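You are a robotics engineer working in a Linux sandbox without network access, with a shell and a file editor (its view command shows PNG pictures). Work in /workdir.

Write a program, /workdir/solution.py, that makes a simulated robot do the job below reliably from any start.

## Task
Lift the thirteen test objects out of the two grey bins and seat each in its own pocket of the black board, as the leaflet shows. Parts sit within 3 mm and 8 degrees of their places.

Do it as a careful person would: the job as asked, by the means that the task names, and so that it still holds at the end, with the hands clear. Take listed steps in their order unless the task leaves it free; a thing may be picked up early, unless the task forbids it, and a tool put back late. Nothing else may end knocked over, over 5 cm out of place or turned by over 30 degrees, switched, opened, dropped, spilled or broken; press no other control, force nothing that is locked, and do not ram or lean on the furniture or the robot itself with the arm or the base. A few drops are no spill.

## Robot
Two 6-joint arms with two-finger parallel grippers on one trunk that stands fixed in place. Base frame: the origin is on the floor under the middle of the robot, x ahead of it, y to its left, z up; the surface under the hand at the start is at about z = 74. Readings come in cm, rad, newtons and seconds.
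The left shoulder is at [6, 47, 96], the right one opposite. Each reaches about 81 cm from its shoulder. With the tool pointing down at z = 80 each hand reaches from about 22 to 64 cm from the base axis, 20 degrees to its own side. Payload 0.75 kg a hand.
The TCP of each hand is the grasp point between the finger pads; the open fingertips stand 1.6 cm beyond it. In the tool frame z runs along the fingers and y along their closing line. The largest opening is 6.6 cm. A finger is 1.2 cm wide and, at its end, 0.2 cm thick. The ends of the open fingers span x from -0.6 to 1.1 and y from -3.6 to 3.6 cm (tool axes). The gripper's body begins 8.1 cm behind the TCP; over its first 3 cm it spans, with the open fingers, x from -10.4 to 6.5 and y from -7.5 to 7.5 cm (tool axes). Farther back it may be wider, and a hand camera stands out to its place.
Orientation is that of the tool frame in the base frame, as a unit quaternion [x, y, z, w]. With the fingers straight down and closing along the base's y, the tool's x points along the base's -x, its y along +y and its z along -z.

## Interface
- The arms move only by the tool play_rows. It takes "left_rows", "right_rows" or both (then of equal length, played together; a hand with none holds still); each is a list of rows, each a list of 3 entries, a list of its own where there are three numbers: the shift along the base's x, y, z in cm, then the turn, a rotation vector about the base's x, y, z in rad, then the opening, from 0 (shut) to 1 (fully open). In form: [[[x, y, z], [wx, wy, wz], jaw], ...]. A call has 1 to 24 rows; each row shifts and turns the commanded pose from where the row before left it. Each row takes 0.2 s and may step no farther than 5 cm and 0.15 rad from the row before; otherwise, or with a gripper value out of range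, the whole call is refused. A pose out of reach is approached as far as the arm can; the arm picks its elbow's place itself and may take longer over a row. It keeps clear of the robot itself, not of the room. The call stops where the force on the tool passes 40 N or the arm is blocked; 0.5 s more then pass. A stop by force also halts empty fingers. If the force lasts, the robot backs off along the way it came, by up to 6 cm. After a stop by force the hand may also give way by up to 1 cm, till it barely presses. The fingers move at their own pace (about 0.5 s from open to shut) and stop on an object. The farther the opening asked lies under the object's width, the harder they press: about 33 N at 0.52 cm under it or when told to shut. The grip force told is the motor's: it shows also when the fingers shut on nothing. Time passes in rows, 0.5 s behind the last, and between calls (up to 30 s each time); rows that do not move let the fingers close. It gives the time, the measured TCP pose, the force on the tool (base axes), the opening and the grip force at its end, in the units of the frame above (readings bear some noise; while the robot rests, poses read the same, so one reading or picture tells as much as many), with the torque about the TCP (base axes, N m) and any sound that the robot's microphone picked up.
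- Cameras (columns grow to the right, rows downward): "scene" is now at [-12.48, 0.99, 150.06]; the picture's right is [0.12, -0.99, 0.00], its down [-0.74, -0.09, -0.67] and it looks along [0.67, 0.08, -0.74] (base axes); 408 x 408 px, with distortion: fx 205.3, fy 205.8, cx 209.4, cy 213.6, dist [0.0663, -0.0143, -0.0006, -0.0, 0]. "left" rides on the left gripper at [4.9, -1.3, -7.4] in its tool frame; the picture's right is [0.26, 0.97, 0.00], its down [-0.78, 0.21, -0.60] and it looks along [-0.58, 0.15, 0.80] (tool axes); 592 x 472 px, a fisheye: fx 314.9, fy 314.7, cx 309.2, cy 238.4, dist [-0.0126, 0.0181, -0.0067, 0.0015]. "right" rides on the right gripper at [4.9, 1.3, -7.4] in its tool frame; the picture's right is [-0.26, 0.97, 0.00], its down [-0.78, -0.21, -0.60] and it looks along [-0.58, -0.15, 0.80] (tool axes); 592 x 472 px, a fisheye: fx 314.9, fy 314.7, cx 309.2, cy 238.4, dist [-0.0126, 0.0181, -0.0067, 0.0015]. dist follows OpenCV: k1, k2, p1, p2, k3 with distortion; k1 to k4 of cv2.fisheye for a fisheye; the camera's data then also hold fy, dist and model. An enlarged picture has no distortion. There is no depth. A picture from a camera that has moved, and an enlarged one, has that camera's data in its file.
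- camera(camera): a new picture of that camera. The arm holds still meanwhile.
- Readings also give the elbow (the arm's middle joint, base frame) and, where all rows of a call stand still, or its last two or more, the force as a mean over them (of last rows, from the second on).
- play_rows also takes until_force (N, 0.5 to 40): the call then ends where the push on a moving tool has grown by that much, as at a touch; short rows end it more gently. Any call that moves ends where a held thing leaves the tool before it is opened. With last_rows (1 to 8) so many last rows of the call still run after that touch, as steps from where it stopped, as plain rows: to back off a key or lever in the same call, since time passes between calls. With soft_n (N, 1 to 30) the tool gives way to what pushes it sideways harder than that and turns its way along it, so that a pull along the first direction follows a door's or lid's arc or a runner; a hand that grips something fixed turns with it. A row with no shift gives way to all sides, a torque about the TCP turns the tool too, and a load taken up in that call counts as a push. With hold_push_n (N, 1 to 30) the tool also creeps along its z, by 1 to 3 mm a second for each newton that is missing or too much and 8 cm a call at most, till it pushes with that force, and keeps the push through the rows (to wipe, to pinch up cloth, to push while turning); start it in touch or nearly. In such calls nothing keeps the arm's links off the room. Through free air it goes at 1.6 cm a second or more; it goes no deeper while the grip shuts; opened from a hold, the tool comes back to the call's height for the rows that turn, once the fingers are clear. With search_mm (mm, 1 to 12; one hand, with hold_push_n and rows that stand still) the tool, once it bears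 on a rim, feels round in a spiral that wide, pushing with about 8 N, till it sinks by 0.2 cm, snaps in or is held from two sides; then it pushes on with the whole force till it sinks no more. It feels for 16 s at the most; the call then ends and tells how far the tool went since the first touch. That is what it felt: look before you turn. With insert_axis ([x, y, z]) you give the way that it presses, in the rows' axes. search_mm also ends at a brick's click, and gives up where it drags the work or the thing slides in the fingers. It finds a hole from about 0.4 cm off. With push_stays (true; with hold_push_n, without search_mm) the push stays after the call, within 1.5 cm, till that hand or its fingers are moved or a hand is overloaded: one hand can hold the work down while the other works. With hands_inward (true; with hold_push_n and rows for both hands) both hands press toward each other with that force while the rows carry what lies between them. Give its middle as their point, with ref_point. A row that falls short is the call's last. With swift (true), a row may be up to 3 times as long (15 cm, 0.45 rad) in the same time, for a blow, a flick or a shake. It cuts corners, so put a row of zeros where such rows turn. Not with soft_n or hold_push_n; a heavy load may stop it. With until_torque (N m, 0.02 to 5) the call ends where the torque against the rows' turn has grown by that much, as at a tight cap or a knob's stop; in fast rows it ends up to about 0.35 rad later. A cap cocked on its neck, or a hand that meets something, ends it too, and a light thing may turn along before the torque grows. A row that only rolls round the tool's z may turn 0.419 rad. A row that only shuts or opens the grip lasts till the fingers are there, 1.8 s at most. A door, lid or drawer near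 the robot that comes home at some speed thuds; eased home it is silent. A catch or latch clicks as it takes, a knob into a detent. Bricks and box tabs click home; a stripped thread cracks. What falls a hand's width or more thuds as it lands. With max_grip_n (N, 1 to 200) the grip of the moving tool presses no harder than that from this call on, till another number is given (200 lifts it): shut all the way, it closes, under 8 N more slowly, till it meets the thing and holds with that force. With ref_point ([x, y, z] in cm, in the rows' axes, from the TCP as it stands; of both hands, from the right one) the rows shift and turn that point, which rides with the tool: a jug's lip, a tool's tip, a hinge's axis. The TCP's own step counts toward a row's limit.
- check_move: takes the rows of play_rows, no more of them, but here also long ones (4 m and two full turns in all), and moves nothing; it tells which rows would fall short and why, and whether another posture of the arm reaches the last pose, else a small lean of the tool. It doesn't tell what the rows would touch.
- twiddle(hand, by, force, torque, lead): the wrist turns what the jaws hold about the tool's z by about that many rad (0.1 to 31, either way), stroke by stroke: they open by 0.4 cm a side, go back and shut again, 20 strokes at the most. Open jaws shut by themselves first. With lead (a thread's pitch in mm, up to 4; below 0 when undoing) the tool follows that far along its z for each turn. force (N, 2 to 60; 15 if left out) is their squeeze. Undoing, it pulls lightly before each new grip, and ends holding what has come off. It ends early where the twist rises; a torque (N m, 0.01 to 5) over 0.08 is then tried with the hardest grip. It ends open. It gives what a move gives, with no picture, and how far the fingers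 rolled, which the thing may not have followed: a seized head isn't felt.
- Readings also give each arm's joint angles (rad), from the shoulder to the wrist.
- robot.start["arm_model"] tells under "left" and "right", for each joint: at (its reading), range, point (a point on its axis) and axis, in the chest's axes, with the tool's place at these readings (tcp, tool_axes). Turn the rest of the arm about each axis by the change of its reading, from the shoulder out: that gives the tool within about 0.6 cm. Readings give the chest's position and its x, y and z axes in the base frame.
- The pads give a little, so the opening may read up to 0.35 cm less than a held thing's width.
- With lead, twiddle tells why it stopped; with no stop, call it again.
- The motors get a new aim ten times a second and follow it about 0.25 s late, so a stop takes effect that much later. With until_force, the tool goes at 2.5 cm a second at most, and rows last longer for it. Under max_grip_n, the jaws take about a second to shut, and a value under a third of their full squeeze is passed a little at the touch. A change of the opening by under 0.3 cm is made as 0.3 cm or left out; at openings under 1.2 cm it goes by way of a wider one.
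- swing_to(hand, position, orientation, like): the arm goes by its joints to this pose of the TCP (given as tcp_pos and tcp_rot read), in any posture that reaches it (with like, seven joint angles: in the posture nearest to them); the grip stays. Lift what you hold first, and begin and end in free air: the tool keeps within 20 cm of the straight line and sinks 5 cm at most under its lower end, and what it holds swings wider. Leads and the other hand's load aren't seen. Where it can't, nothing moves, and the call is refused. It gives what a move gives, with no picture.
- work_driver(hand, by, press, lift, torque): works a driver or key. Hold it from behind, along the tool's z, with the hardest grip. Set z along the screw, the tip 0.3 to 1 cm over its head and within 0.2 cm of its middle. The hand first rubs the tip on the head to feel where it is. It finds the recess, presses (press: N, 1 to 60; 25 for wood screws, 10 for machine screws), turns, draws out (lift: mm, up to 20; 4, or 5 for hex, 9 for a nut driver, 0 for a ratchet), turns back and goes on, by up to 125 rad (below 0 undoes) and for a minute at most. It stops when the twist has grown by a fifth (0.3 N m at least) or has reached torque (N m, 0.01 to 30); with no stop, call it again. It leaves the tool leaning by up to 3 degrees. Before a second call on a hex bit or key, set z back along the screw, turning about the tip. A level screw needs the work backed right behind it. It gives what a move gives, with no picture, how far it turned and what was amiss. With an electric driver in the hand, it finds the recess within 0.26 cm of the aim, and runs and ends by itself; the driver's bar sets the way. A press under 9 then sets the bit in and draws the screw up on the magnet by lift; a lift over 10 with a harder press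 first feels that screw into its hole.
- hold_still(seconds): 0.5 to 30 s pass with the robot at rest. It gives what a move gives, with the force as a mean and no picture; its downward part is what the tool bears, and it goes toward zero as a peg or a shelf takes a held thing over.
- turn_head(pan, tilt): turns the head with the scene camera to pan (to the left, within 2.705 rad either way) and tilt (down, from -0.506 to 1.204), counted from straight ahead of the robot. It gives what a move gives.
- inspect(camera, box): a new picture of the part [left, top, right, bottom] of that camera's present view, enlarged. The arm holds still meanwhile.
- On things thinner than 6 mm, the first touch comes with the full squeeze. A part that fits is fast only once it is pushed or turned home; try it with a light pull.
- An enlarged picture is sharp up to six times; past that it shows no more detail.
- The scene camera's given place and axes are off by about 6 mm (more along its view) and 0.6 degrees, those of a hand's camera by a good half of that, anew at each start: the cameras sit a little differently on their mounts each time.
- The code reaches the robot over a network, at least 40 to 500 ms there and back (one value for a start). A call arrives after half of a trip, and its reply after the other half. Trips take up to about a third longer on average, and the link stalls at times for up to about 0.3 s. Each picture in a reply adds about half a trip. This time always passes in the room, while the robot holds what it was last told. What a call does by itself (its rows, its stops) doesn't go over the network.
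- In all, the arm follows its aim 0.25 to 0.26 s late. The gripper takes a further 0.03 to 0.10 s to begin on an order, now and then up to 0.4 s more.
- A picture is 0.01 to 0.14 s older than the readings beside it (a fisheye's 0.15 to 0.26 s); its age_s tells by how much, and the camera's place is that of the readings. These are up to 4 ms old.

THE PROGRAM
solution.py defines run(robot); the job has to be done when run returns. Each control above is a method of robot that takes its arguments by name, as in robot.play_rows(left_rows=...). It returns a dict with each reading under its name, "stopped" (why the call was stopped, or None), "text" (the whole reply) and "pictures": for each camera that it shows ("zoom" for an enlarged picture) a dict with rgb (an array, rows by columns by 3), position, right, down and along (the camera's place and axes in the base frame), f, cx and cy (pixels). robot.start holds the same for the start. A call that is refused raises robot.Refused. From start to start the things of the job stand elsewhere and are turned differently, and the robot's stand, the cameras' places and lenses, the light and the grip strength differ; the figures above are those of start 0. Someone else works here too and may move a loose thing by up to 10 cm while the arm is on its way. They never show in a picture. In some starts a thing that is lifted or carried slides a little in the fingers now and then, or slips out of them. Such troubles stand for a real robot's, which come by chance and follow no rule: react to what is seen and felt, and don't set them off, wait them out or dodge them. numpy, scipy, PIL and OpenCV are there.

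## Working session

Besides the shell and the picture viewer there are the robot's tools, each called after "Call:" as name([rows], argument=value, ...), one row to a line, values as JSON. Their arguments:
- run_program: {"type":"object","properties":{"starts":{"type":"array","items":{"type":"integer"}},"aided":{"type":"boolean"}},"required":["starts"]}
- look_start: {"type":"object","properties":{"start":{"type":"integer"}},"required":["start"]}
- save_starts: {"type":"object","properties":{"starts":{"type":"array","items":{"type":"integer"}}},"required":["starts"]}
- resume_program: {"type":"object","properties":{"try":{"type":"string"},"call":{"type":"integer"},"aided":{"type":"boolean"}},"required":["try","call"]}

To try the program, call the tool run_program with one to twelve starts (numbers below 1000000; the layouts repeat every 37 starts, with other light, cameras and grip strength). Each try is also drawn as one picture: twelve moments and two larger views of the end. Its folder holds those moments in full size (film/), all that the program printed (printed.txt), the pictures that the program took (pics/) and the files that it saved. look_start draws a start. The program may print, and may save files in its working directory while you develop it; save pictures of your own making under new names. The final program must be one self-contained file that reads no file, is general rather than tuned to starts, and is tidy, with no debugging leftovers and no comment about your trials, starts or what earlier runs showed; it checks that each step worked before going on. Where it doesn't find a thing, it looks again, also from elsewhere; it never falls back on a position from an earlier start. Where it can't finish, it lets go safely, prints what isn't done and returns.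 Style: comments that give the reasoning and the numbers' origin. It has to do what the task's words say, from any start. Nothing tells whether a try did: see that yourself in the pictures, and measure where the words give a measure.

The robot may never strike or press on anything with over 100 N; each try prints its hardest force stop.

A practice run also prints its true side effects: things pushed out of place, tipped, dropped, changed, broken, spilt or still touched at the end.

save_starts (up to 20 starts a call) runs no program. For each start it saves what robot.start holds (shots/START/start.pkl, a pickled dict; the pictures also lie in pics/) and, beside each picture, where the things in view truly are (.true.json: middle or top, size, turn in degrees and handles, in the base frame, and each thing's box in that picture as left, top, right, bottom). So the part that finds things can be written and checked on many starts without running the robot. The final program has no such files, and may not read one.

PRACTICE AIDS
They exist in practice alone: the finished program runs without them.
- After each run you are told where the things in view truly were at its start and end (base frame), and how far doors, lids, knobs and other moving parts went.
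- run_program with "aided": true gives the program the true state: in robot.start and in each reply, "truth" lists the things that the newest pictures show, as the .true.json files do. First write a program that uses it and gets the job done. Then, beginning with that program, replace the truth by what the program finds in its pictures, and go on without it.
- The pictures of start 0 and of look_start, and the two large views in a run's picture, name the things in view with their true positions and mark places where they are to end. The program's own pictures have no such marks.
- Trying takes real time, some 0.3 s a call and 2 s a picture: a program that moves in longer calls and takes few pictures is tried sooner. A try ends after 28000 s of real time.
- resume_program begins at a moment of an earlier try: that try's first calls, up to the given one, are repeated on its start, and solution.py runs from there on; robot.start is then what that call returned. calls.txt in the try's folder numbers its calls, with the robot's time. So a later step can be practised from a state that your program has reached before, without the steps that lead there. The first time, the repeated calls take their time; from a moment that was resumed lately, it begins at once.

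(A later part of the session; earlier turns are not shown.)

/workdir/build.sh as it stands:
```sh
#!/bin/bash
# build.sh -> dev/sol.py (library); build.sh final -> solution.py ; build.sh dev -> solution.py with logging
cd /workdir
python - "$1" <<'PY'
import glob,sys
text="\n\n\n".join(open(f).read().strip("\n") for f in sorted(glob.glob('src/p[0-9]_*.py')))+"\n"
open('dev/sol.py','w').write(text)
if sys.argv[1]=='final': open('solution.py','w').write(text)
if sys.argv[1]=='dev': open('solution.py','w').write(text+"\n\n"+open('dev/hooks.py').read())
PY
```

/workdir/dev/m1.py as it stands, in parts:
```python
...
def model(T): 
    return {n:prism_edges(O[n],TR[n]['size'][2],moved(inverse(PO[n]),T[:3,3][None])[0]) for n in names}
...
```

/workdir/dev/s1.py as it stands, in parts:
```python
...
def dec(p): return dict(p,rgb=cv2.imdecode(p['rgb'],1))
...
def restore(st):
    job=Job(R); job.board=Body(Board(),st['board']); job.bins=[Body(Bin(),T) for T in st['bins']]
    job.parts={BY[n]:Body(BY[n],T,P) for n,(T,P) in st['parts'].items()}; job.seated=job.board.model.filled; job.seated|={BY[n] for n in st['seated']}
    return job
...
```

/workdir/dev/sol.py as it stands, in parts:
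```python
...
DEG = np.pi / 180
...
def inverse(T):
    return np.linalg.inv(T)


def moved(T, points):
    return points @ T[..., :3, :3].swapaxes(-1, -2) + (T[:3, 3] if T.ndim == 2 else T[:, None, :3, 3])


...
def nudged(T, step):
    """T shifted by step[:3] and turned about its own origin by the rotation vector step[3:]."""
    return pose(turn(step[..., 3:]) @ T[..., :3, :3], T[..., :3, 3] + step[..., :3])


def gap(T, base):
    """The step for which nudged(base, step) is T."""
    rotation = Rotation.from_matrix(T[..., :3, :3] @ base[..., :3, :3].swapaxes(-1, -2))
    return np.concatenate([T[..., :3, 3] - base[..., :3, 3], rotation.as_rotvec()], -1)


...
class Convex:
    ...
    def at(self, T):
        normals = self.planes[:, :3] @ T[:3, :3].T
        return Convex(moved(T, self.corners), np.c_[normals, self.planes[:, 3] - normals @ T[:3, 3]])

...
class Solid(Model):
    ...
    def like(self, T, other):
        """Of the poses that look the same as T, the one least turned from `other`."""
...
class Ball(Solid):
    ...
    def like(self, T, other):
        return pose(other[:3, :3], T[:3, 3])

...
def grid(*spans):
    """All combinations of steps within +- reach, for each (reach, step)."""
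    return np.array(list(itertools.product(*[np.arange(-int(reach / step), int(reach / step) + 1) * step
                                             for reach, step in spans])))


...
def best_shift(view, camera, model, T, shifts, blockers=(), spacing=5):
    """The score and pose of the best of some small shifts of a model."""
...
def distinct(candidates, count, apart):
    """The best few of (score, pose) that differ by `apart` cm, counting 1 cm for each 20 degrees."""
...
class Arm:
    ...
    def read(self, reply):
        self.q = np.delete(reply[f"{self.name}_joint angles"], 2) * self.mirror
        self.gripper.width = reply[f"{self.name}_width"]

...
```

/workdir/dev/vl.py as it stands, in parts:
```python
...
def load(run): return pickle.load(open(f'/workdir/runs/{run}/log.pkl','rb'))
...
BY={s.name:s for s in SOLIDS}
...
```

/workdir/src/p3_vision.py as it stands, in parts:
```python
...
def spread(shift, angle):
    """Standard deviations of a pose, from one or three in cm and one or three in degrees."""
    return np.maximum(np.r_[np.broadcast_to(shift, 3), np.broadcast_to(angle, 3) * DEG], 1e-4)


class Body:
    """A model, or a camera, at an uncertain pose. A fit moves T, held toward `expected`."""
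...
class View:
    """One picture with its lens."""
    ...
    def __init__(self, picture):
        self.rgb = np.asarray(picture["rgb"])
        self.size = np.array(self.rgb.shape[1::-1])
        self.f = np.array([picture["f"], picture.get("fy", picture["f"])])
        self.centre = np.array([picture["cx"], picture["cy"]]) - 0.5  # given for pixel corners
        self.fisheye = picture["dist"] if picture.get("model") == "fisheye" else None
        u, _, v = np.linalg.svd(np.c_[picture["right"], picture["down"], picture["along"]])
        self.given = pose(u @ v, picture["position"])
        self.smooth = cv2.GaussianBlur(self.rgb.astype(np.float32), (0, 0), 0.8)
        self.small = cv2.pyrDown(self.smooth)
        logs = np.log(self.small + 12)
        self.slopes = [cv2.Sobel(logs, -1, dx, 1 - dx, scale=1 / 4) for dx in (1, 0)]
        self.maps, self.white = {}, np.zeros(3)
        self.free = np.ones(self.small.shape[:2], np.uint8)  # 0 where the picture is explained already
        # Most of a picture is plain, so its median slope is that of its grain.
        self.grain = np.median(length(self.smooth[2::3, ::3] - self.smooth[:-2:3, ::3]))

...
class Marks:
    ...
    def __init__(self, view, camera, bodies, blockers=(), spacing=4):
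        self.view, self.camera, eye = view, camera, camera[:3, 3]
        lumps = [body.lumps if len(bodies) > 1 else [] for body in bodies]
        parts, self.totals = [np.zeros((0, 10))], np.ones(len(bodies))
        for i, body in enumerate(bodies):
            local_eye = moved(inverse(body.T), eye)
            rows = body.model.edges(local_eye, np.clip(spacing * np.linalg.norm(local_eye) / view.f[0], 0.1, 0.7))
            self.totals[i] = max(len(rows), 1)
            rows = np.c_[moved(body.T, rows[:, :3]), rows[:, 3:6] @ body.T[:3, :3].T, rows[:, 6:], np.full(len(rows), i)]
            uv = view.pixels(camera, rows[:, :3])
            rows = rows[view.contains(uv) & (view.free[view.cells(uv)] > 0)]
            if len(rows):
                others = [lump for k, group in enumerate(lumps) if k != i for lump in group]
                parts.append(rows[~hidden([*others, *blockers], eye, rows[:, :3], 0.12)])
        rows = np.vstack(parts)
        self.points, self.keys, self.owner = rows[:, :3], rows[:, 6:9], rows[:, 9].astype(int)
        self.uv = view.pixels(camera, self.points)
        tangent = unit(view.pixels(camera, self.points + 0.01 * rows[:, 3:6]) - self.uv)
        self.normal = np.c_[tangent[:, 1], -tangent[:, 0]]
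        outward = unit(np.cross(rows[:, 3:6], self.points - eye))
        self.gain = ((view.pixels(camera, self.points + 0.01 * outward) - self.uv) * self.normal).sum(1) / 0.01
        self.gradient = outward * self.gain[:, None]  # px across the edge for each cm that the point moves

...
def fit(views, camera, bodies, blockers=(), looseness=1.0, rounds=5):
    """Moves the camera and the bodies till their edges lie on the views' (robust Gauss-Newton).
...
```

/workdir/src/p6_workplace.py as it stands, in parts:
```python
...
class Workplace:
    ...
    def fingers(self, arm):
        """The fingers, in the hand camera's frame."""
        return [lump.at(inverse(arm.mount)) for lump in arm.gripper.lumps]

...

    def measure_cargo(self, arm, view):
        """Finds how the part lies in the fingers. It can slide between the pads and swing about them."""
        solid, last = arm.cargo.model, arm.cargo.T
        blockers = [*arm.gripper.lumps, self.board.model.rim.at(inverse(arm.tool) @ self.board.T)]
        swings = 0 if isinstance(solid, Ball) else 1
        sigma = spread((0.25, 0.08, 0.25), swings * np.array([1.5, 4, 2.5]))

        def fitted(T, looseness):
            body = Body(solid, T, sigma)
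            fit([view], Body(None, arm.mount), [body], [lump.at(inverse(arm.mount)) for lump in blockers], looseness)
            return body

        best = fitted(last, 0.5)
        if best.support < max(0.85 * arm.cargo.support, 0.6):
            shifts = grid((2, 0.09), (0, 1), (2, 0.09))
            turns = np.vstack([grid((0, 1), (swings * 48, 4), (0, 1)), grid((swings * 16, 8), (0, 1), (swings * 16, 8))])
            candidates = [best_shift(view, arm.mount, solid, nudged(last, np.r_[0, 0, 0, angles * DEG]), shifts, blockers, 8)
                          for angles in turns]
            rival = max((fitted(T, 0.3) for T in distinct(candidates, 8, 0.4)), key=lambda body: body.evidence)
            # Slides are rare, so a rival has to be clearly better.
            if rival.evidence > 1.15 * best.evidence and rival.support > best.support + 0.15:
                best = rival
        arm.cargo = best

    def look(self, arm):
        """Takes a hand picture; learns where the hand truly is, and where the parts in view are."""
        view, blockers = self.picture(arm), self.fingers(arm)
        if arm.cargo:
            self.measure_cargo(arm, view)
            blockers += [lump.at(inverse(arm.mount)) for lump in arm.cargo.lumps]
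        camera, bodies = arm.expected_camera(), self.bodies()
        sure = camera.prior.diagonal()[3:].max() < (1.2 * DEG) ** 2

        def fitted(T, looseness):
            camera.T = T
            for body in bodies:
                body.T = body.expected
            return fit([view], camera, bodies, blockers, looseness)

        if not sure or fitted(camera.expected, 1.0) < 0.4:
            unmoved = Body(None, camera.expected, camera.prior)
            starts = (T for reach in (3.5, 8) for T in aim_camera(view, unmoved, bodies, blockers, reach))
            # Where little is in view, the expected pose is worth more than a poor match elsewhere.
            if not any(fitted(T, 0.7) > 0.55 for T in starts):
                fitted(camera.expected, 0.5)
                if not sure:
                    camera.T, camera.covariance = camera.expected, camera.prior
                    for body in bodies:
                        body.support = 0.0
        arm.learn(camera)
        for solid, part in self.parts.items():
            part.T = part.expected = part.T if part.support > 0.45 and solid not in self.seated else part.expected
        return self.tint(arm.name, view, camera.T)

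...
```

View /workdir/dev/a.png

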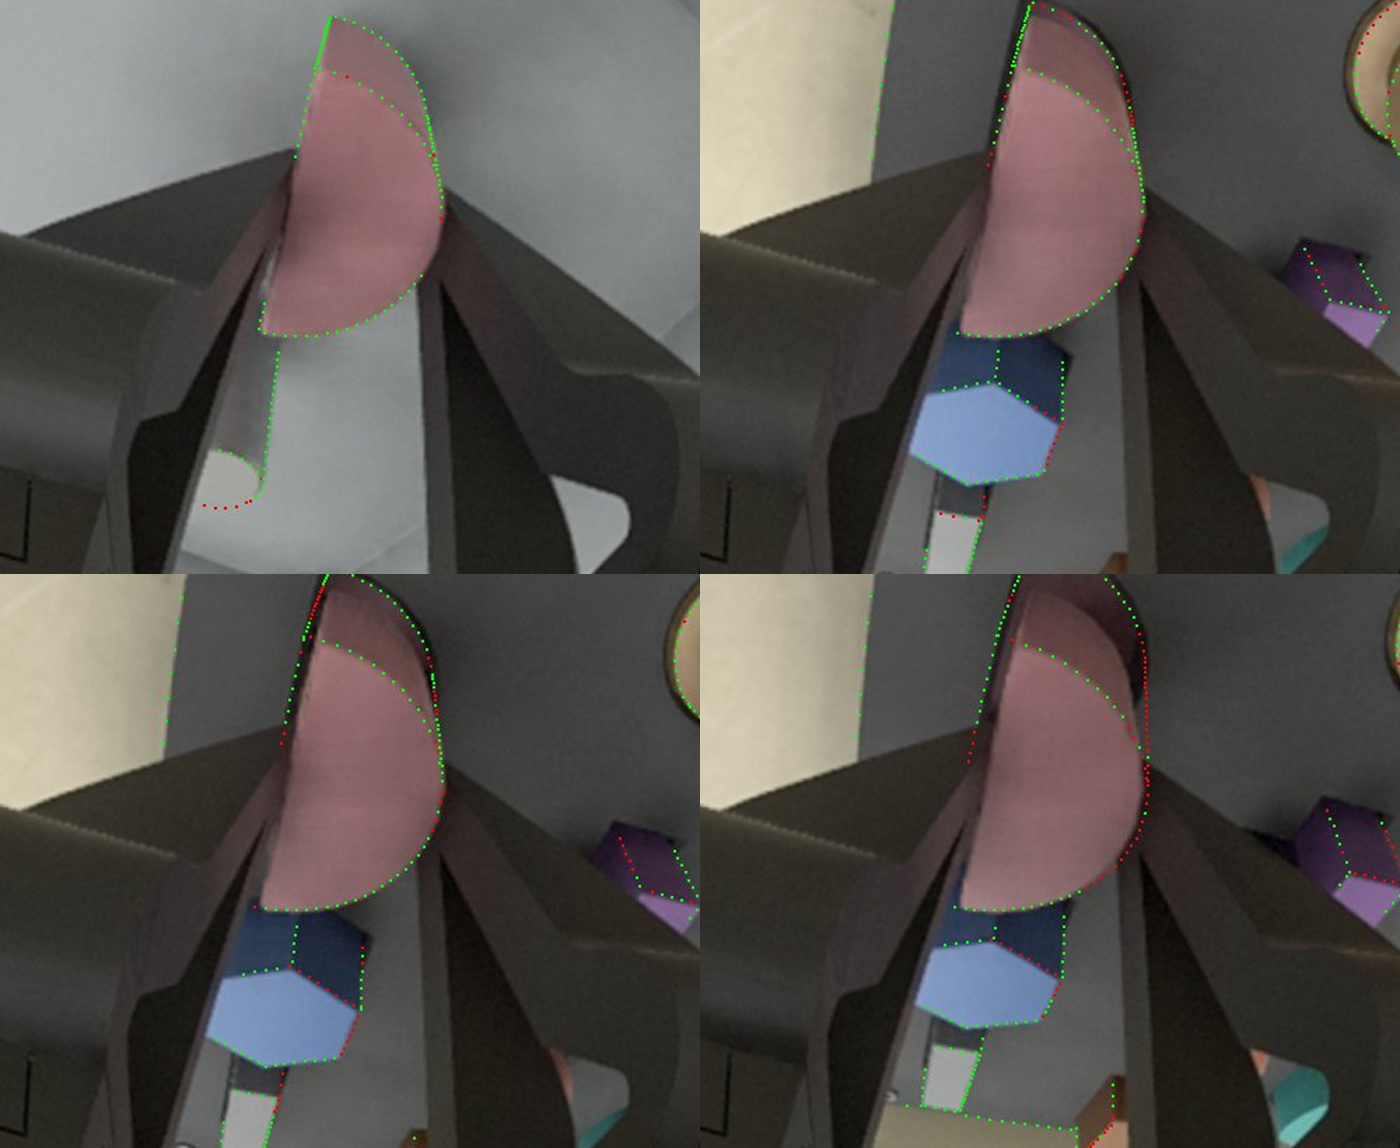

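```bash
cd /workdir; cat dev/c1.py; sed -n 1,40p dev/s1.py; ls runs; du -sh runs; sed -n 230,310p src/p3_vision.py | cut -c1-170
```

```text
from s1 import *
import collections
rng=np.random.default_rng(0); res=collections.defaultdict(list); bad=[]
runs=sys.argv[1:] or ['015_start10','015_start6','013_start0']
def short(n): return n.split()[0][:4] if not n.startswith(('test','wood')) else n.split()[1][:4]
for run in runs:
    D=[d for d in pickle.load(open(f'/workdir/runs/{run}/data.pkl','rb')) if d['kind']=='look' and d['cargo0']]
    for d in D:
        name,T0,sup0=d['cargo0']; s=BY[name]
        if sup0>0 and 'bar' in name and run=='015_start10' and abs(gap(d['cargo'][1],T0)[4])>0.2 and d['n'] in (101,111): continue
        job=restore(d['state']); arm=job.arms[d['arm']=='right']; arm.mount=d['mount']; arm.gripper.width=d['width']; arm.true=lambda q,T=d['after']:T
        v=View(dec(d['pic']))
        def meas(T,sup):
            arm.cargo=Body(s,T); arm.cargo.support=sup; job.measure_cargo(arm,v); return arm.cargo
        def err(T,ref): 
            return np.abs(moved(s.like(T,ref),s.hull.corners)-moved(ref,s.hull.corners)).max()
        ref=meas(T0,sup0); e0=err(ref.T,T0); r=[ref.support,e0]
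        if e0>0.35 and sup0>0: print(run,d['n'],name,'jump',round(e0,2),round(ref.support,2))
        if d['n']%2==0:
            sl=np.r_[inverse(d["after"])[:3,:3]@UP*[1,0,1]*rng.uniform(.3,1.0),0,rng.normal()*2*DEG,0]
            if isinstance(s,Ball): sl[4]=0
            got=meas(nudged(ref.T,sl),0.9); e=err(got.T,ref.T); r+=[e]
            if e>0.3: bad.append((run[-2:],d['n'],short(name),round(float(e),1),round(float(got.support),2),round(float(got.evidence)),round(float(ref.evidence))))
        else: r+=[np.nan]
        res[name].append(r)
for n,r in res.items():
    r=np.array(r); print(short(n),len(r),'sup',np.percentile(r[:,0],[0,10,50]).round(2),'move',np.percentile(r[:,1],[50,90,100]).round(2),'slide fails',int((r[:,2]>0.3).sum()),'/',int((r[:,2]>=0).sum()))
print(bad)
from vl import *
import sol
def dec(p): return dict(p,rgb=cv2.imdecode(p['rgb'],1))
class R: start=pickle.load(open('/workdir/shots/0/start.pkl','rb'))
def restore(st):
    job=Job(R); job.board=Body(Board(),st['board']); job.bins=[Body(Bin(),T) for T in st['bins']]
    job.parts={BY[n]:Body(BY[n],T,P) for n,(T,P) in st['parts'].items()}; job.seated=job.board.model.filled; job.seated|={BY[n] for n in st['seated']}
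    return job
if __name__=='__main__':
  ims=[]
  for run in ('009_start0','013_start0'):
    D=[d for d in pickle.load(open(f'/workdir/runs/{run}/data.pkl','rb')) if d['kind']=='search']
    d=D[1]; job=restore(d['state']); v=View(dec(d['pic'])); job.tint('scene',v,d['camera'])
    orig=sol.find_part; got={}
    def fp(s,*a):
        r=orig(s,*a); got[s]=r; return r
    sol.find_part=fp
    job.search(v,d['camera'],[s for s in SOLIDS if s not in job.parts],job.bins[1].T[:3,3],13); sol.find_part=orig
    for s,r in got.items():
        if not s.coloured: print(s.name,[(b.T[:2,3].round(1).tolist(),round(float(b.score),2),round(float(b.support),2),round(float(b.shown),2)) for b in sorted(r,key=lambda b:-b.score)[:3]])
    b=max(got[BY['rubber slab']],key=lambda b:b.score)
    ims+=[overlay(v,d['camera'],[],scale=2),overlay(v,d['camera'],job.bodies()+[b]*(BY['rubber slab'] not in job.parts))]
  save('a.png',[i[130:700] for i in ims],2)
002_start1
003_start0
004_start0
005_start0
006_start0
006_start1
006_start2
007_start1
007_start2
007_start3
007_start6
007_start7
008_start0
009_start0
010_start0
011_start0
012_start1
013_start0
014_start10
014_start6
015_start10
015_start6
016_start10
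016_start47
016_start84
017_start38
017_start39
017_start40
017_start41
1.5G	runs
    marks = Marks(view, camera, [Body(model, T)], blockers, spacing)
    if len(marks.uv) < 0.3 * marks.totals[0]:
        return 0.0, T
    rates = np.array([view.pixels(camera, marks.points + 0.01 * axis) - marks.uv for axis in np.eye(3)]) / 0.01
    scores = marks.sweep(marks.uv + np.tensordot(shifts, rates, 1)) * min(1, 0.4 + len(marks.uv) / marks.totals[0])
    return scores.max(), shifted(T, shifts[scores.argmax()])


def distinct(candidates, count, apart):
    """The best few of (score, pose) that differ by `apart` cm, counting 1 cm for each 20 degrees."""
    kept = []
    for _, T in sorted(candidates, key=lambda c: -c[0]):
        if all(np.linalg.norm(gap(T, other) * [1, 1, 1, 3, 3, 3]) > apart for other in kept):
            kept.append(T)
        if len(kept) == count:
            break
    return kept


def find_board(view, camera, board):
    """Sweeps the table for the board's pattern of pockets, then fits it."""
    shifts = np.c_[(flat := grid((5, 0.5), (5, 0.5))), np.zeros(len(flat))]
    candidates = [best_shift(view, camera.T, board, flat_pose(x, y, board.TOP_Z, yaw * DEG), shifts, spacing=3)
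                  for x in (45, 55, 65) for y in (-20, -10, 0, 10, 20) for yaw in range(-102, -77, 3)]
    bodies = [Body(board, T, spread((0.5, 0.5, 0.5), (0.5, 0.5, 2))) for T in distinct(candidates, 3, 2)]
    for body in bodies:
        fit([view], Body(None, camera.T), [body])
    return max(bodies, key=lambda body: body.support)


def colour_match(solid, chromas):
    """1 for the solid's own colour, falling off quickly with hue and slowly with saturation."""
    if not solid.coloured:
        return np.exp(-0.5 * (np.linalg.norm(chromas - solid.chroma, axis=-1) / 0.16) ** 4)
    along = chromas @ solid.key
    hue = np.arctan2(np.linalg.norm(chromas - along[..., None] * solid.key, axis=-1), along)
    saturation = np.log(np.maximum(along, 1e-3) / np.linalg.norm(solid.chroma))
    return np.exp(-0.5 * (hue / (16 * DEG)) ** 2 - 0.5 * (saturation / 0.4) ** 2)


def own_colour(view, camera, body, blockers):
    """How well the pixels inside the body's outline have its colour."""
    points = np.vstack([moved(body.T, lump.centre + 0.6 * (lump.corners - lump.centre)) for lump in body.model.lumps])
    points = points[view.contains(view.pixels(camera, points)) & ~hidden(blockers, camera[:3, 3], points, 0)]
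    if len(points) < 2:
        return 0.5
    return np.median(colour_match(body.model, view.chromas(view.pixels(camera, points))))


def find_part(solid, view, camera, spots, downs, sigma, lumps):
    """Candidates for a solid that rests at one of the spots (x, y, floor) among some lumps, refined and scored."""
    middles = spots + UP * min(solid.height / 2, 1.4)
    uv = view.pixels(camera, middles)
    # A spot is worth trying if it has the solid's colour, and at least a fifth of an outline's worth of edges round it.
    radius = solid.hull.radius * view.f[0] / length(middles - camera[:3, 3])
    sums = cv2.integral(np.uint8(view.edge_map(solid.key).max(2) > 0.4))
    (top, left), (bottom, right) = view.cells(uv - radius[:, None]), view.cells(uv + radius[:, None])
    edginess = (sums[bottom, right] - sums[top, right] - sums[bottom, left] + sums[top, left]) / radius
    worth = view.contains(uv) & (edginess > 2) & (colour_match(solid, view.chromas(uv)) > 0.15)
    if not worth.any():
        return []
    # Within a cell the line of sight changes by 3 degrees either way, so one outline serves all of it.
    spots, cell = spots[worth], 0.11 * length(spots[worth].mean(0) - camera[:3, 3])
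    _, group = np.unique(np.c_[np.floor(spots[:, :2] / cell), spots[:, 2]], axis=0, return_inverse=True)
    ways = [(down, yaw) for down in downs for yaw in solid.yaws(down, 12 * DEG)]
    candidates = []
    # An outline takes about a millisecond, so with many ways to lie only the edgiest cells are tried.
    for k in sorted(set(group), key=lambda k: -edginess[worth][group == k].max())[:max(6000 // len(ways), 20)]:
        middle = spots[group == k].mean(0)
        candidates += [best_shift(view, camera, solid, solid.resting(down, *middle, yaw), spots[group == k] - middle)
                       for down, yaw in ways]
    candidates = [(score, T) for score, T in candidates if score > 0.15]
    bodies = [Body(solid, T, sigma) for T in distinct(candidates, min(8 + 2 * len(downs), 20), 0.9)]
    in_camera = [lump.at(inverse(camera)) for lump in lumps]
    for body in bodies:
        fit([view], Body(None, camera), [body], in_camera, rounds=4)
        body.score = body.support * min(1, 0.3 + body.shown) * (0.4 + 0.6 * own_colour(view, camera, body, lumps))
    return bodies
```

```bash
cd /workdir && python - <<'E'
import re
p='src/p3_vision.py'; s=open(p).read()
s=s.replace("""        self.maps, self.white = {}, np.zeros(3)
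""","""        self.maps, self.white, self.colour_blind = {}, np.zeros(3), False
""")
s=s.replace("""        self.points, self.keys, self.owner = rows[:, :3], rows[:, 6:9], rows[:, 9].astype(int)
""","""        self.points, self.keys, self.owner = rows[:, :3], rows[:, 6:9] * (not view.colour_blind), rows[:, 9].astype(int)
""")
open(p,'w').write(s)
E
./build.sh && cat > dev/c4.py <<'E'
"""still vs moved hypotheses over logged carries"""
from s1 import *
import glob
def short(n): return n.split()[0][:4] if not n.startswith(('test','wood')) else n.split()[1][:4]
rows=[]
for run in sys.argv[1:]:
    D=[d for d in pickle.load(open(f'/workdir/runs/{run}/data.pkl','rb')) if d['kind']=='look' and d['cargo0']]
    for d in D:
        name,T0,sup0=d['cargo0']; s=BY[name]
        job=restore(d['state']); arm=job.arms[d['arm']=='right']; arm.mount=d['mount']; arm.gripper.width=d['width']; arm.true=lambda q,T=d['after']:T
        v=View(dec(d['pic'])); b=copy.copy(v); b.colour_blind=True
        bl=[l.at(inverse(arm.mount)) for l in [*arm.gripper.lumps, job.board.model.rim.at(inverse(arm.tool) @ job.board.T)]]
        sw=0 if isinstance(s,Ball) else 1
        loose=spread((0.25, 0.08, 0.25), sw * np.array([1.5, 4, 2.5]))
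        def f(v,T,sg,lo,rounds=5):
            body=Body(s,T,sg); fit([v],Body(None,arm.mount),[body],bl,lo,rounds); return body
        def err(T,ref): return np.abs(moved(s.like(T,ref),s.hull.corners)-moved(ref,s.hull.corners)).max()
        if sup0==0: cur=first=f(b,f(v,T0,loose,.5).T,loose/10,0,2); continue
        still=f(b,cur.T,loose/10,0,2); mv=f(b,f(v,cur.T,loose,.5).T,loose/10,0,2)
        e=err(mv.T,still.T); rows.append((e,mv.support-still.support))
        take=mv.support>still.support+0.1
        if e>0.2 or take: print(run[4:],d['n'],short(name),f'prev {cur.support:.2f} still {still.support:.2f} moved {mv.support:.2f} by {e:.2f}',(inverse(d['after'])[:3,:3].T@gap(mv.T,still.T)[:3]).round(2),'TAKE'*int(take),f'drift {err(still.T,first.T):.2f}')
        cur=mv if take else still
        if take: first=mv
print(len(rows))
E
cd dev && python c4.py 017_start38 017_start39 017_start40 017_start41 015_start10 015_start6 | awk '{print}' | cut -c1-130 | tail -80
```

```text
start38 175 half prev 0.91 still 0.76 moved 0.87 by 0.11 [-0.02  0.05  0.07] TAKE drift 0.02
start38 176 half prev 0.87 still 0.89 moved 0.81 by 0.31 [-0.05  0.15  0.23]  drift 0.01
start38 194 half prev 0.90 still 0.70 moved 0.85 by 0.16 [-0.03  0.05  0.07] TAKE drift 0.01
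start38 196 half prev 0.86 still 0.87 moved 0.69 by 0.22 [-0.06  0.14  0.15]  drift 0.02
start38 197 half prev 0.87 still 0.88 moved 0.70 by 0.29 [-0.07  0.2   0.2 ]  drift 0.02
start38 201 half prev 0.77 still 0.78 moved 0.92 by 0.06 [-0.  0.  0.] TAKE drift 0.03
start38 203 half prev 0.94 still 0.95 moved 0.81 by 0.28 [-0.07  0.2   0.19]  drift 0.01
start38 208 half prev 0.92 still 0.94 moved 0.77 by 0.26 [-0.08  0.2   0.17]  drift 0.02
start38 210 half prev 0.96 still 0.87 moved 0.98 by 0.11 [0.   0.07 0.08] TAKE drift 0.05
start38 220 half prev 0.88 still 0.86 moved 0.78 by 0.37 [-0.04  0.21  0.27]  drift 0.04
start38 223 half prev 0.86 still 0.86 moved 0.60 by 0.37 [-0.02  0.24  0.24]  drift 0.06
start38 245 half prev 0.93 still 0.75 moved 0.85 by 0.11 [-0.02  0.04  0.06] TAKE drift 0.02
start38 247 half prev 0.90 still 0.91 moved 0.88 by 0.22 [-0.05  0.12  0.16]  drift 0.01
start38 248 half prev 0.91 still 0.91 moved 0.88 by 0.32 [-0.06  0.17  0.24]  drift 0.01
start38 250 half prev 0.94 still 0.90 moved 0.76 by 0.49 [-0.09  0.34  0.34]  drift 0.01
start38 278 half prev 0.91 still 0.86 moved 0.74 by 0.29 [-0.08  0.2   0.21]  drift 0.05
start38 286 half prev 0.74 still 0.74 moved 0.86 by 0.53 [-0.15  0.33  0.37] TAKE drift 0.03
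start38 287 half prev 0.86 still 0.59 moved 0.84 by 0.28 [-0.07  0.16  0.17] TAKE drift 0.01
start38 296 half prev 0.91 still 0.92 moved 0.81 by 0.41 [-0.07  0.2   0.28]  drift 0.02
start39 46 smal prev 0.95 still 0.91 moved 1.00 by 0.32 [ 0.14 -0.13 -0.04]  drift 0.01
start39 48 smal prev 0.98 still 0.80 moved 0.93 by 0.32 [ 0.12 -0.1  -0.04] TAKE drift 0.03
start39 91 t-sh prev 0.72 still 0.73 moved 0.83 by 0.13 [-0.    0.    0.13] TAKE drift 0.03
start39 138 rubb prev 0.84 still 0.79 moved 0.90 by 0.16 [ 0.02  0.06 -0.1 ] TAKE drift 0.02
start39 156 half prev 0.93 still 0.94 moved 0.78 by 0.26 [-0.06  0.19  0.19]  drift 0.06
start39 164 stee prev 0.79 still 0.71 moved 0.91 by 0.07 [ 0.03 -0.01  0.01] TAKE drift 0.03
start40 21 oval prev 0.86 still 0.72 moved 0.99 by 0.06 [ 0.   -0.   -0.01] TAKE drift 0.06
start40 125 cube prev 0.96 still 0.45 moved 0.98 by 0.45 [ 0.   -0.01 -0.43] TAKE drift 0.02
start40 142 rubb prev 0.80 still 0.57 moved 0.87 by 0.16 [-0.09  0.05  0.08] TAKE drift 0.03
start40 148 hexa prev 0.92 still 0.39 moved 0.86 by 0.45 [ 0.01  0.   -0.38] TAKE drift 0.01
start41 17 oval prev 0.97 still 0.25 moved 0.90 by 0.22 [ 0.01 -0.01 -0.26] TAKE drift 0.03
start41 60 cros prev 0.94 still 0.42 moved 0.53 by 0.19 [-0.01 -0.01 -0.18] TAKE drift 0.02
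start41 61 cros prev 0.53 still 0.47 moved 0.86 by 0.42 [ 0.   -0.   -0.43] TAKE drift 0.01
start41 97 t-sh prev 0.84 still 0.81 moved 0.92 by 0.08 [ 0. -0.  0.] TAKE drift 0.02
start41 157 half prev 0.94 still 0.86 moved 0.97 by 0.08 [ 0.   -0.01 -0.01] TAKE drift 0.02
start10 49 smal prev 0.88 still 0.88 moved 0.92 by 0.21 [ 0.1  -0.03 -0.01]  drift 0.04
start10 57 smal prev 0.86 still 0.75 moved 0.91 by 0.41 [ 0.19 -0.06 -0.01] TAKE drift 0.16
start10 67 cros prev 0.93 still 0.37 moved 0.87 by 0.65 [ 0.01  0.01 -0.58] TAKE drift 0.00
start10 82 tria prev 0.98 still 0.24 moved 0.90 by 0.46 [ 0.   -0.01 -0.44] TAKE drift 0.03
start10 83 tria prev 0.90 still 0.89 moved 0.99 by 0.11 [-0.03 -0.03  0.03] TAKE drift 0.00
start10 111 bar prev 0.96 still 0.46 moved 0.98 by 0.23 [ 0.03 -0.03 -0.22] TAKE drift 0.11
start10 123 bar prev 0.95 still 0.85 moved 0.99 by 0.09 [-0.01 -0.01  0.02] TAKE drift 0.08
start10 142 bar prev 0.97 still 0.28 moved 0.98 by 0.28 [ 0.   -0.   -0.26] TAKE drift 0.00
start10 161 t-sh prev 0.96 still 0.83 moved 0.98 by 0.09 [ 0.04  0.01 -0.03] TAKE drift 0.01
start10 219 rubb prev 0.78 still 0.69 moved 0.97 by 0.34 [ 0.06  0.26 -0.16] TAKE drift 0.03
start10 234 half prev 0.89 still 0.18 moved 0.97 by 0.24 [ 0.14  0.11 -0.14] TAKE drift 0.02
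start6 148 half prev 0.95 still 0.22 moved 0.89 by 0.35 [ 0.01  0.18 -0.26] TAKE drift 0.01
start6 160 stee prev 1.00 still 0.78 moved 0.98 by 0.18 [ 0.05 -0.05 -0.15] TAKE drift 0.05
start6 162 stee prev 1.00 still 0.89 moved 1.00 by 0.14 [ 0.05 -0.09 -0.12] TAKE drift 0.02
629
```

```bash
cd /workdir && python - <<'E'
p='src/p6_workplace.py'; s=open(p).read()
a=s.index("    def measure_cargo"); b=s.index("    def look(self, arm)")
s=s[:a]+'''    def measure_cargo(self, arm, view):
        """Finds how the part lies in the fingers. It can slide between the pads and swing about them."""
        solid, last, camera = arm.cargo.model, arm.cargo.T, Body(None, arm.mount)
        blockers = [*arm.gripper.lumps, self.board.model.rim.at(inverse(arm.tool) @ self.board.T)]
        lumps = [lump.at(inverse(arm.mount)) for lump in blockers]
        swings = 0 if isinstance(solid, Ball) else 1
        sigma = spread((0.25, 0.08, 0.25), swings * np.array([1.5, 4, 2.5]))
        # Its pocket's floor has the part's colour, so poses are judged by edges of any colour.
        plain = copy.copy(view)
        plain.colour_blind = True

        def judged(T):
            body = Body(solid, T, sigma / 10)
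            fit([plain], camera, [body], lumps, 0, 2)
            return body

        def fitted(T, looseness):
            body = Body(solid, T, sigma)
            fit([view], camera, [body], lumps, looseness)
            return judged(body.T)

        def better(known, rival):
            """Slides are rare, so a rival has to be clearly better."""
            return rival if rival.evidence > 1.15 * known.evidence and rival.support > known.support + 0.15 else known

        best = better(judged(last), fitted(last, 0.5)) if arm.cargo.support else fitted(last, 0.5)
        if best.support < max(0.8 * arm.cargo.support, 0.65):
            shifts = grid((2, 0.09), (0, 1), (2, 0.09))
            turns = np.vstack([grid((0, 1), (swings * 48, 4), (0, 1)), grid((swings * 16, 8), (0, 1), (swings * 16, 8))])
            candidates = [best_shift(view, arm.mount, solid, nudged(last, np.r_[0, 0, 0, angles * DEG]), shifts, blockers, 8)
                          for angles in turns]
            rivals = [fitted(T, 0.3) for T in distinct(candidates, 8, 0.4)]
            best = better(best, max(rivals, key=lambda body: body.evidence))
        arm.cargo = best

'''+s[b:]
open(p,'w').write(s)
E
./build.sh && cat > dev/c5.py <<'E'
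"""replay carries with the current measure_cargo; prints steps >0.15 and end drift"""
from s1 import *
import collections
def short(n): return n.split()[0][:4] if not n.startswith(('test','wood')) else n.split()[1][:4]
sup=collections.defaultdict(list)
for run in sys.argv[1:]:
    D=[d for d in pickle.load(open(f'/workdir/runs/{run}/data.pkl','rb')) if d['kind']=='look' and d['cargo0']]
    for d in D:
        name,T0,sup0=d['cargo0']; s=BY[name]
        job=restore(d['state']); arm=job.arms[d['arm']=='right']; arm.mount=d['mount']; arm.gripper.width=d['width']; arm.true=lambda q,T=d['after']:T
        v=View(dec(d['pic']))
        def err(T,ref): return np.abs(moved(s.like(T,ref),s.hull.corners)-moved(ref,s.hull.corners)).max()
        if sup0==0: cur=Body(s,T0)
        arm.cargo=cur; job.measure_cargo(arm,v); new=arm.cargo; e=err(new.T,cur.T); sup[short(name)].append(new.support)
        if e>(0.15 if sup0 else 0.4) or new.support<0.65: print(run[4:],d['n'],short(name),'first'*int(sup0==0),f'sup {cur.support:.2f}->{new.support:.2f} by {e:.2f}',(d['after'][:3,:3]@gap(new.T,cur.T)[:3]).round(2))
        cur=new
print({k:np.percentile(v,[0,10,50]).round(2).tolist() for k,v in sup.items()})
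E
cd dev && python c5.py 017_start38 017_start39 017_start40 017_start41 015_start10 015_start6 | cut -c1-430 | tail -60; python c1.py 017_start39 017_start41 015_start6 | cut -c1-400 | tail -16
```

```text
start38 211 half  sup 0.88->0.90 by 0.17 [0.01 0.03 0.11]
start40 125 cube  sup 0.96->0.98 by 0.46 [-0.01 -0.01 -0.43]
start40 142 rubb  sup 0.80->0.87 by 0.17 [-0.11  0.05  0.07]
start40 148 hexa  sup 0.92->0.86 by 0.45 [ 0.02  0.01 -0.38]
start41 17 oval  sup 0.97->0.90 by 0.20 [ 0.   -0.01 -0.23]
start41 60 cros  sup 0.94->0.89 by 0.64 [ 0.01 -0.01 -0.62]
start10 41 oval  sup 0.88->0.83 by 0.59 [-0.23 -0.02 -0.03]
start10 57 smal  sup 0.86->0.91 by 0.41 [ 0.2  -0.07  0.  ]
start10 67 cros  sup 0.93->0.87 by 0.65 [ 0.01  0.01 -0.58]
start10 82 tria  sup 0.98->0.90 by 0.46 [-0.   -0.04 -0.44]
start10 111 bar  sup 0.96->0.98 by 0.25 [ 0.02 -0.02 -0.24]
start10 142 bar  sup 0.97->0.98 by 0.28 [ 0.01 -0.   -0.26]
start10 219 rubb  sup 0.78->0.97 by 0.34 [ 0.06  0.27 -0.15]
start10 234 half  sup 0.89->0.97 by 0.25 [ 0.14  0.12 -0.15]
start6 35 smal first sup 0.00->0.99 by 0.44 [ 0.14 -0.15 -0.06]
start6 36 smal  sup 0.99->0.98 by 0.31 [-0.06  0.01 -0.26]
start6 148 half  sup 0.95->0.89 by 0.35 [ 0.01  0.18 -0.26]
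start6 160 stee  sup 1.00->0.98 by 0.20 [ 0.04 -0.01 -0.18]
{'oval': [0.77, 0.87, 0.93], 'tria': [0.86, 0.9, 0.94], 'smal': [0.78, 0.85, 0.96], 'cros': [0.82, 0.84, 0.89], 'bar': [0.85, 0.9, 0.95], 'ball': [0.85, 0.89, 0.98], 't-sh': [0.72, 0.8, 0.91], 'spoo': [0.88, 0.93, 1.0], 'cube': [0.9, 0.94, 0.98], 'rubb': [0.73, 0.79, 0.87], 'hexa': [0.76, 0.82, 0.86], 'half': [0.7, 0.83, 0.9], 'stee': [0.79, 0.9, 1.0]}
017_start41 60 cross block jump 0.64 0.89
015_start6 148 half-round block jump 0.38 0.92
oval 30 sup [0.83 0.89 0.93] move [0.02 0.08 0.2 ] slide fails 0 / 16
tria 19 sup [0.86 0.89 0.93] move [0.01 0.11 0.13] slide fails 0 / 10
smal 19 sup [0.89 0.92 0.98] move [0.01 0.13 0.44] slide fails 1 / 9
cros 29 sup [0.82 0.85 0.89] move [0.01 0.08 0.64] slide fails 0 / 13
bar 15 sup [0.85 0.93 0.97] move [0.01 0.08 0.1 ] slide fails 1 / 9
ball 21 sup [0.82 0.9  0.97] move [0.01 0.06 0.1 ] slide fails 1 / 10
t-sh 24 sup [0.72 0.82 0.9 ] move [0.01 0.06 0.29] slide fails 0 / 12
spoo 23 sup [1. 1. 1.] move [0.01 0.08 0.09] slide fails 0 / 12
cube 25 sup [0.92 0.95 0.99] move [0.01 0.09 0.15] slide fails 0 / 11
rubb 15 sup [0.78 0.8  0.95] move [0.01 0.08 0.14] slide fails 3 / 8
hexa 19 sup [0.8  0.84 0.87] move [0.02 0.04 0.11] slide fails 0 / 9
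half 21 sup [0.86 0.91 0.95] move [0.01 0.12 0.38] slide fails 1 / 11
stee 19 sup [0.79 0.89 1.  ] move [0.02 0.12 0.35] slide fails 2 / 9
[('39', 74, 'bar', 0.4, 0.77, 60, 61), ('41', 48, 'smal', 0.7, 0.89, 76, 87), ('41', 138, 'rubb', 0.8, 0.8, 97, 101), ('41', 168, 'stee', 0.6, 0.75, 48, 71), ('t6', 84, 'ball', 0.5, 0.39, 8, 98), ('t6', 130, 'rubb', 0.8, 0.87, 106, 87), ('t6', 132, 'rubb', 0.7, 0.77, 76, 56), ('t6', 150, 'half', 0.5, 0.75, 83, 119), ('t6', 164, 'stee', 3.4, 0.86, 45, 33)]
```

```bash
cd /workdir && sed -i 's/max(0.8 \* arm.cargo.support, 0.65)/max(0.88 * arm.cargo.support, 0.7)/' src/p6_workplace.py && ./build.sh && cd dev && python c5.py 017_start38 017_start39 017_start40 017_start41 015_start10 015_start6 | cut -c1-100 | head -30; python c1.py 017_start39 017_start41 015_start6 | cut -c1-400 | tail -1
```

```text
start38 211 half  sup 0.88->0.90 by 0.17 [0.01 0.03 0.11]
start40 125 cube  sup 0.96->0.98 by 0.46 [-0.01 -0.01 -0.43]
start40 142 rubb  sup 0.80->0.87 by 0.17 [-0.11  0.05  0.07]
start40 148 hexa  sup 0.92->0.86 by 0.45 [ 0.02  0.01 -0.38]
start41 17 oval  sup 0.97->0.90 by 0.20 [ 0.   -0.01 -0.23]
start41 60 cros  sup 0.94->0.89 by 0.64 [ 0.01 -0.01 -0.62]
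start10 41 oval  sup 0.88->0.83 by 0.59 [-0.23 -0.02 -0.03]
start10 57 smal  sup 0.86->0.91 by 0.41 [ 0.2  -0.07  0.  ]
start10 67 cros  sup 0.93->0.87 by 0.65 [ 0.01  0.01 -0.58]
start10 82 tria  sup 0.98->0.90 by 0.46 [-0.   -0.04 -0.44]
start10 111 bar  sup 0.96->0.98 by 0.25 [ 0.02 -0.02 -0.24]
start10 142 bar  sup 0.97->0.98 by 0.28 [ 0.01 -0.   -0.26]
start10 219 rubb  sup 0.78->0.97 by 0.34 [ 0.06  0.27 -0.15]
start10 234 half  sup 0.89->0.97 by 0.25 [ 0.14  0.12 -0.15]
start6 35 smal first sup 0.00->0.99 by 0.44 [ 0.14 -0.15 -0.06]
start6 36 smal  sup 0.99->0.98 by 0.31 [-0.06  0.01 -0.26]
start6 148 half  sup 0.95->0.89 by 0.35 [ 0.01  0.18 -0.26]
start6 160 stee  sup 1.00->0.98 by 0.20 [ 0.04 -0.01 -0.18]
{'oval': [0.77, 0.87, 0.93], 'tria': [0.86, 0.9, 0.94], 'smal': [0.78, 0.85, 0.96], 'cros': [0.82, 0
[('39', 74, 'bar', 0.4, 0.77, 60, 61), ('41', 48, 'smal', 0.7, 0.89, 76, 87), ('41', 138, 'rubb', 0.8, 0.8, 97, 101), ('t6', 84, 'ball', 0.5, 0.39, 8, 98), ('t6', 130, 'rubb', 0.8, 0.87, 106, 87), ('t6', 132, 'rubb', 0.7, 0.77, 76, 56), ('t6', 164, 'stee', 3.4, 0.86, 45, 33)]
```

```bash
cd /workdir && sed -n '/PICK steel/,$p' runs/017_start40/log.txt | cut -c1-200 | head -32; grep -n "look 8[678] \|look 90 " runs/017_start39/log.txt | cut -c1-200;  grep -n "look 129 \|look 131 \|look 133 " runs/017_start39/log.txt | cut -c1-200
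```

```text
[ 469 1079.8] PICK steel cylinder cost 0.0 w 2.0 left at [43.53 36.74 78.77] lean -0 q [-0.29  0.45  1.93  0.04  0.72 -0.26] spare 21.2
[ 471 1088.9]   move l by [-3.43 22.96  2.82] err [ 0.12 -0.13  0.13 -0.19 -0.3  -0.26] dq [-1 -2 -2 -2 -2  4] F [9.0, -3.7, -6.1] w 3.56
[ 472 1088.9]   look 174 l jump [-0.02  0.08 -0.06 -0.07 -0.05 -0.02]  | boa96 bin74 ste75 | 0.2s
[ 473 1092.6]   move l by [-0.02  0.07 -2.5 ] err [ 0.02  0.05 -0.1   0.12  0.11  0.05] dq [ 1  3 -2  2  1 -1] F [-1.5, 0.1, 4.9] w 3.56
[ 474 1092.6]   look 175 l jump [ 0.   -0.05  0.02 -0.02  0.03 -0.12]  | boa96 bin73 ste89 | 0.2s
[ 475 1096.0]   move l by [-0.03 -0.02 -1.76] err [ 0.1  -0.07  0.03 -0.11 -0.17  0.25] dq [-1  0 -2 -1 -1 -4] F [1.6, 0.1, 4.7] w 3.56
[ 476 1096.0]   look 176 l jump [-0.   -0.03  0.   -0.04  0.07 -0.03]  | boa96 bin72 ste100 | 0.2s
[ 477 1099.2]   move l by [-0.1   0.08 -1.04] err [ 0.05 -0.05  0.01 -0.03 -0.1   0.14] dq [-1  1 -1  0 -1 -4] F [0.9, -0.8, 4.3] w 3.56
[ 478 1100.3]   jaw l 0.00 -> 1.91 grip 30.1
[ 479 1103.3]   !! play_rows stopped in row 10 (left hand): the held thing left the tool; the commanded pose is now the measured one {}
[ 479 1103.3] TROUBLE the left arm was stopped: stopped in row 10 (left hand): the held thing left the tool; the commanded pose is now the measured one
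[ 479 1103.3]   move l by [0.02 0.05 3.69] err [-0.04  0.05 -0.35 -0.04  0.34 -0.46] dq [ 2  9  0 -4 -4 12] F [2.1, -0.9, 1.5] w 0.0
[ 482 1111.2]   move l by [-2.73  0.84  7.91] err [ 0.   -0.06 -0.08 -0.16  0.11 -0.26] dq [ 0  2  0 -4 -1  7] F [10.9, -3.9, -2.9] w 6.59
[ 483 1111.2]   look 177 l jump [ 0.05  0.04 -0.1   0.11 -0.32  0.04]  | boa99 bin58 cro83 cub94 | 0.2s
[ 483 1111.2] search 178 5.4s for steel cylinder () False [('steel cy', [52.3, 27.3, 76.8], -0.0)] 13
[ 483 1111.2] PICK steel cylinder cost 1000.0 w 2.0 left at [54.31 27.31 76.77] lean -75 q [-0.31  1.23  0.89 -0.31  2.25 -0.31] spare -15.0
[ 483 1111.2] PICK steel cylinder cost 1000.0 w 2.0 left at [54.31 27.31 76.77] lean -75 q [-0.31  1.23  0.89 -0.31  2.25 -0.31] spare -15.0
[ 483 1111.2] PICK steel cylinder cost 696.3 w 2.0 left at [50.86 26.88 78.  ] lean -5 q [-0.58  0.81  1.33  0.42  1.12  2.43] spare 8.8
[ 485 1144.9]   move l by [  9.63 -12.64  -4.5 ] err [-0.01  0.   -0.12 -0.21  0.01  0.23] dq [ 1  1  2 -3 -4 -3] F [-0.7, 0.3, 1.6] w 3.49
[ 486 1144.9]   look 179 l jump [ 0.02  0.02  0.06 -0.14 -0.01  0.15]  | bin62 cro84 spo100 cub98 hal87 ste13 | 0.4s
[ 486 1144.9] search 180 7.3s for steel cylinder ()  [] 13
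[ 486 1144.9] TROUBLE the steel cylinder isn't where it was
[ 488 1161.4]   move l by [-1.01  3.3   4.66] err [ 0.02  0.01  0.13  0.05 -0.24 -0.32] dq [-1 -3  1  3 -2  4] F [17.2, -8.3, -2.0] w 6.59
[ 489 1161.4]   look 181 l jump [-0.02  0.05 -0.05 -0.04 -0.02 -0.04]  | boa94 bin68 sma100 cro83 cub88 rub79 hex87 hal79 | 0.3s
[ 489 1161.4] search 182 6.3s for steel cylinder () False [] 12
[ 489 1161.4] search 183 17.6s for steel cylinder () True [('steel cy', [43.9, 35.7, 76.6], 0.99)] 13
[ 489 1161.4] PICK steel cylinder cost 0.5 w 2.0 left at [43.97 35.49 78.59] lean 7 q [-0.41  0.47  1.92  0.31  0.7  -0.92] spare 21.0
[ 490 1191.8]   move l by [-5.78  6.26 -5.31] err [ 0.2  -0.05  0.19 -0.16 -0.16 -0.33] dq [ 2 -1 -6 -3  2 10] F [8.4, -4.3, -3.1] w 3.49
[ 491 1191.8]   look 184 l jump [-0.03  0.03 -0.05  0.04  0.17 -0.01]  | boa94 bin71 cub96 ste31 | 0.2s
[ 491 1191.8] search 185 7.0s for steel cylinder ()  [('steel cy', [43.3, 36.8, 76.8], 1.0)] 13
[ 492 1202.9]   move l by [-0.3   2.32 -2.82] err [ 0.01 -0.03  0.02  0.06 -0.14 -0.29] dq [-1 -1  1  2 -2  2] F [0.9, -1.0, 4.3] w 3.49
[ 493 1202.9]   look 186 l jump [ 0.04 -0.04  0.05 -0.11 -0.12  0.08]  | boa96 bin67 cub94 ste88 | 0.2s
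256:[ 244  571.5]   look 86 l jump [ 0.08 -0.02  0.02 -0.17 -0.03 -0.04]  | bin76 t-s49 | 0.3s
259:[ 246  581.1]   look 88 l jump [ 0.04 -0.01  0.02 -0.16 -0.09  0.04]  | bin78 t-s55 ste78 | 0.3s
264:[ 250  596.5]   look 90 l jump [ 0.    0.01  0.05 -0.24 -0.08  0.12] cargo sup 0.62 d [-0.19  0.03  0.13  0.7  -1.96  1.15] | bin78 ste69 | 0.2s
386:[ 364  872.8]   look 129 r jump [ 0.05 -0.01 -0.01  0.01 -0.03  0.13]  | bin58 rub54 | 0.5s
389:[ 366  894.9]   look 131 r jump [ 0.01 -0.07  0.02 -0.02  0.13 -0.02]  | bin42 rub53 | 0.3s
392:[ 368  919.3]   look 133 r jump [-0.    0.    0.01  0.14  0.12 -0.03]  | bin44 rub86 | 0.4s
```

```bash
cd /workdir && python - <<'E'
import cv2,numpy as np
ims=[cv2.imread(f'runs/017_start{r}/look{n:03d}.jpg') for r,n in ((40,178),(40,183),(39,88),(39,131))]
ims=[cv2.resize(i,None,fx=.85,fy=.85,interpolation=cv2.INTER_AREA) for i in ims]
cv2.imwrite('dev/a.png',np.vstack([np.hstack(ims[:2]),np.hstack(ims[2:])]))
E
```

```text
(no output)
```

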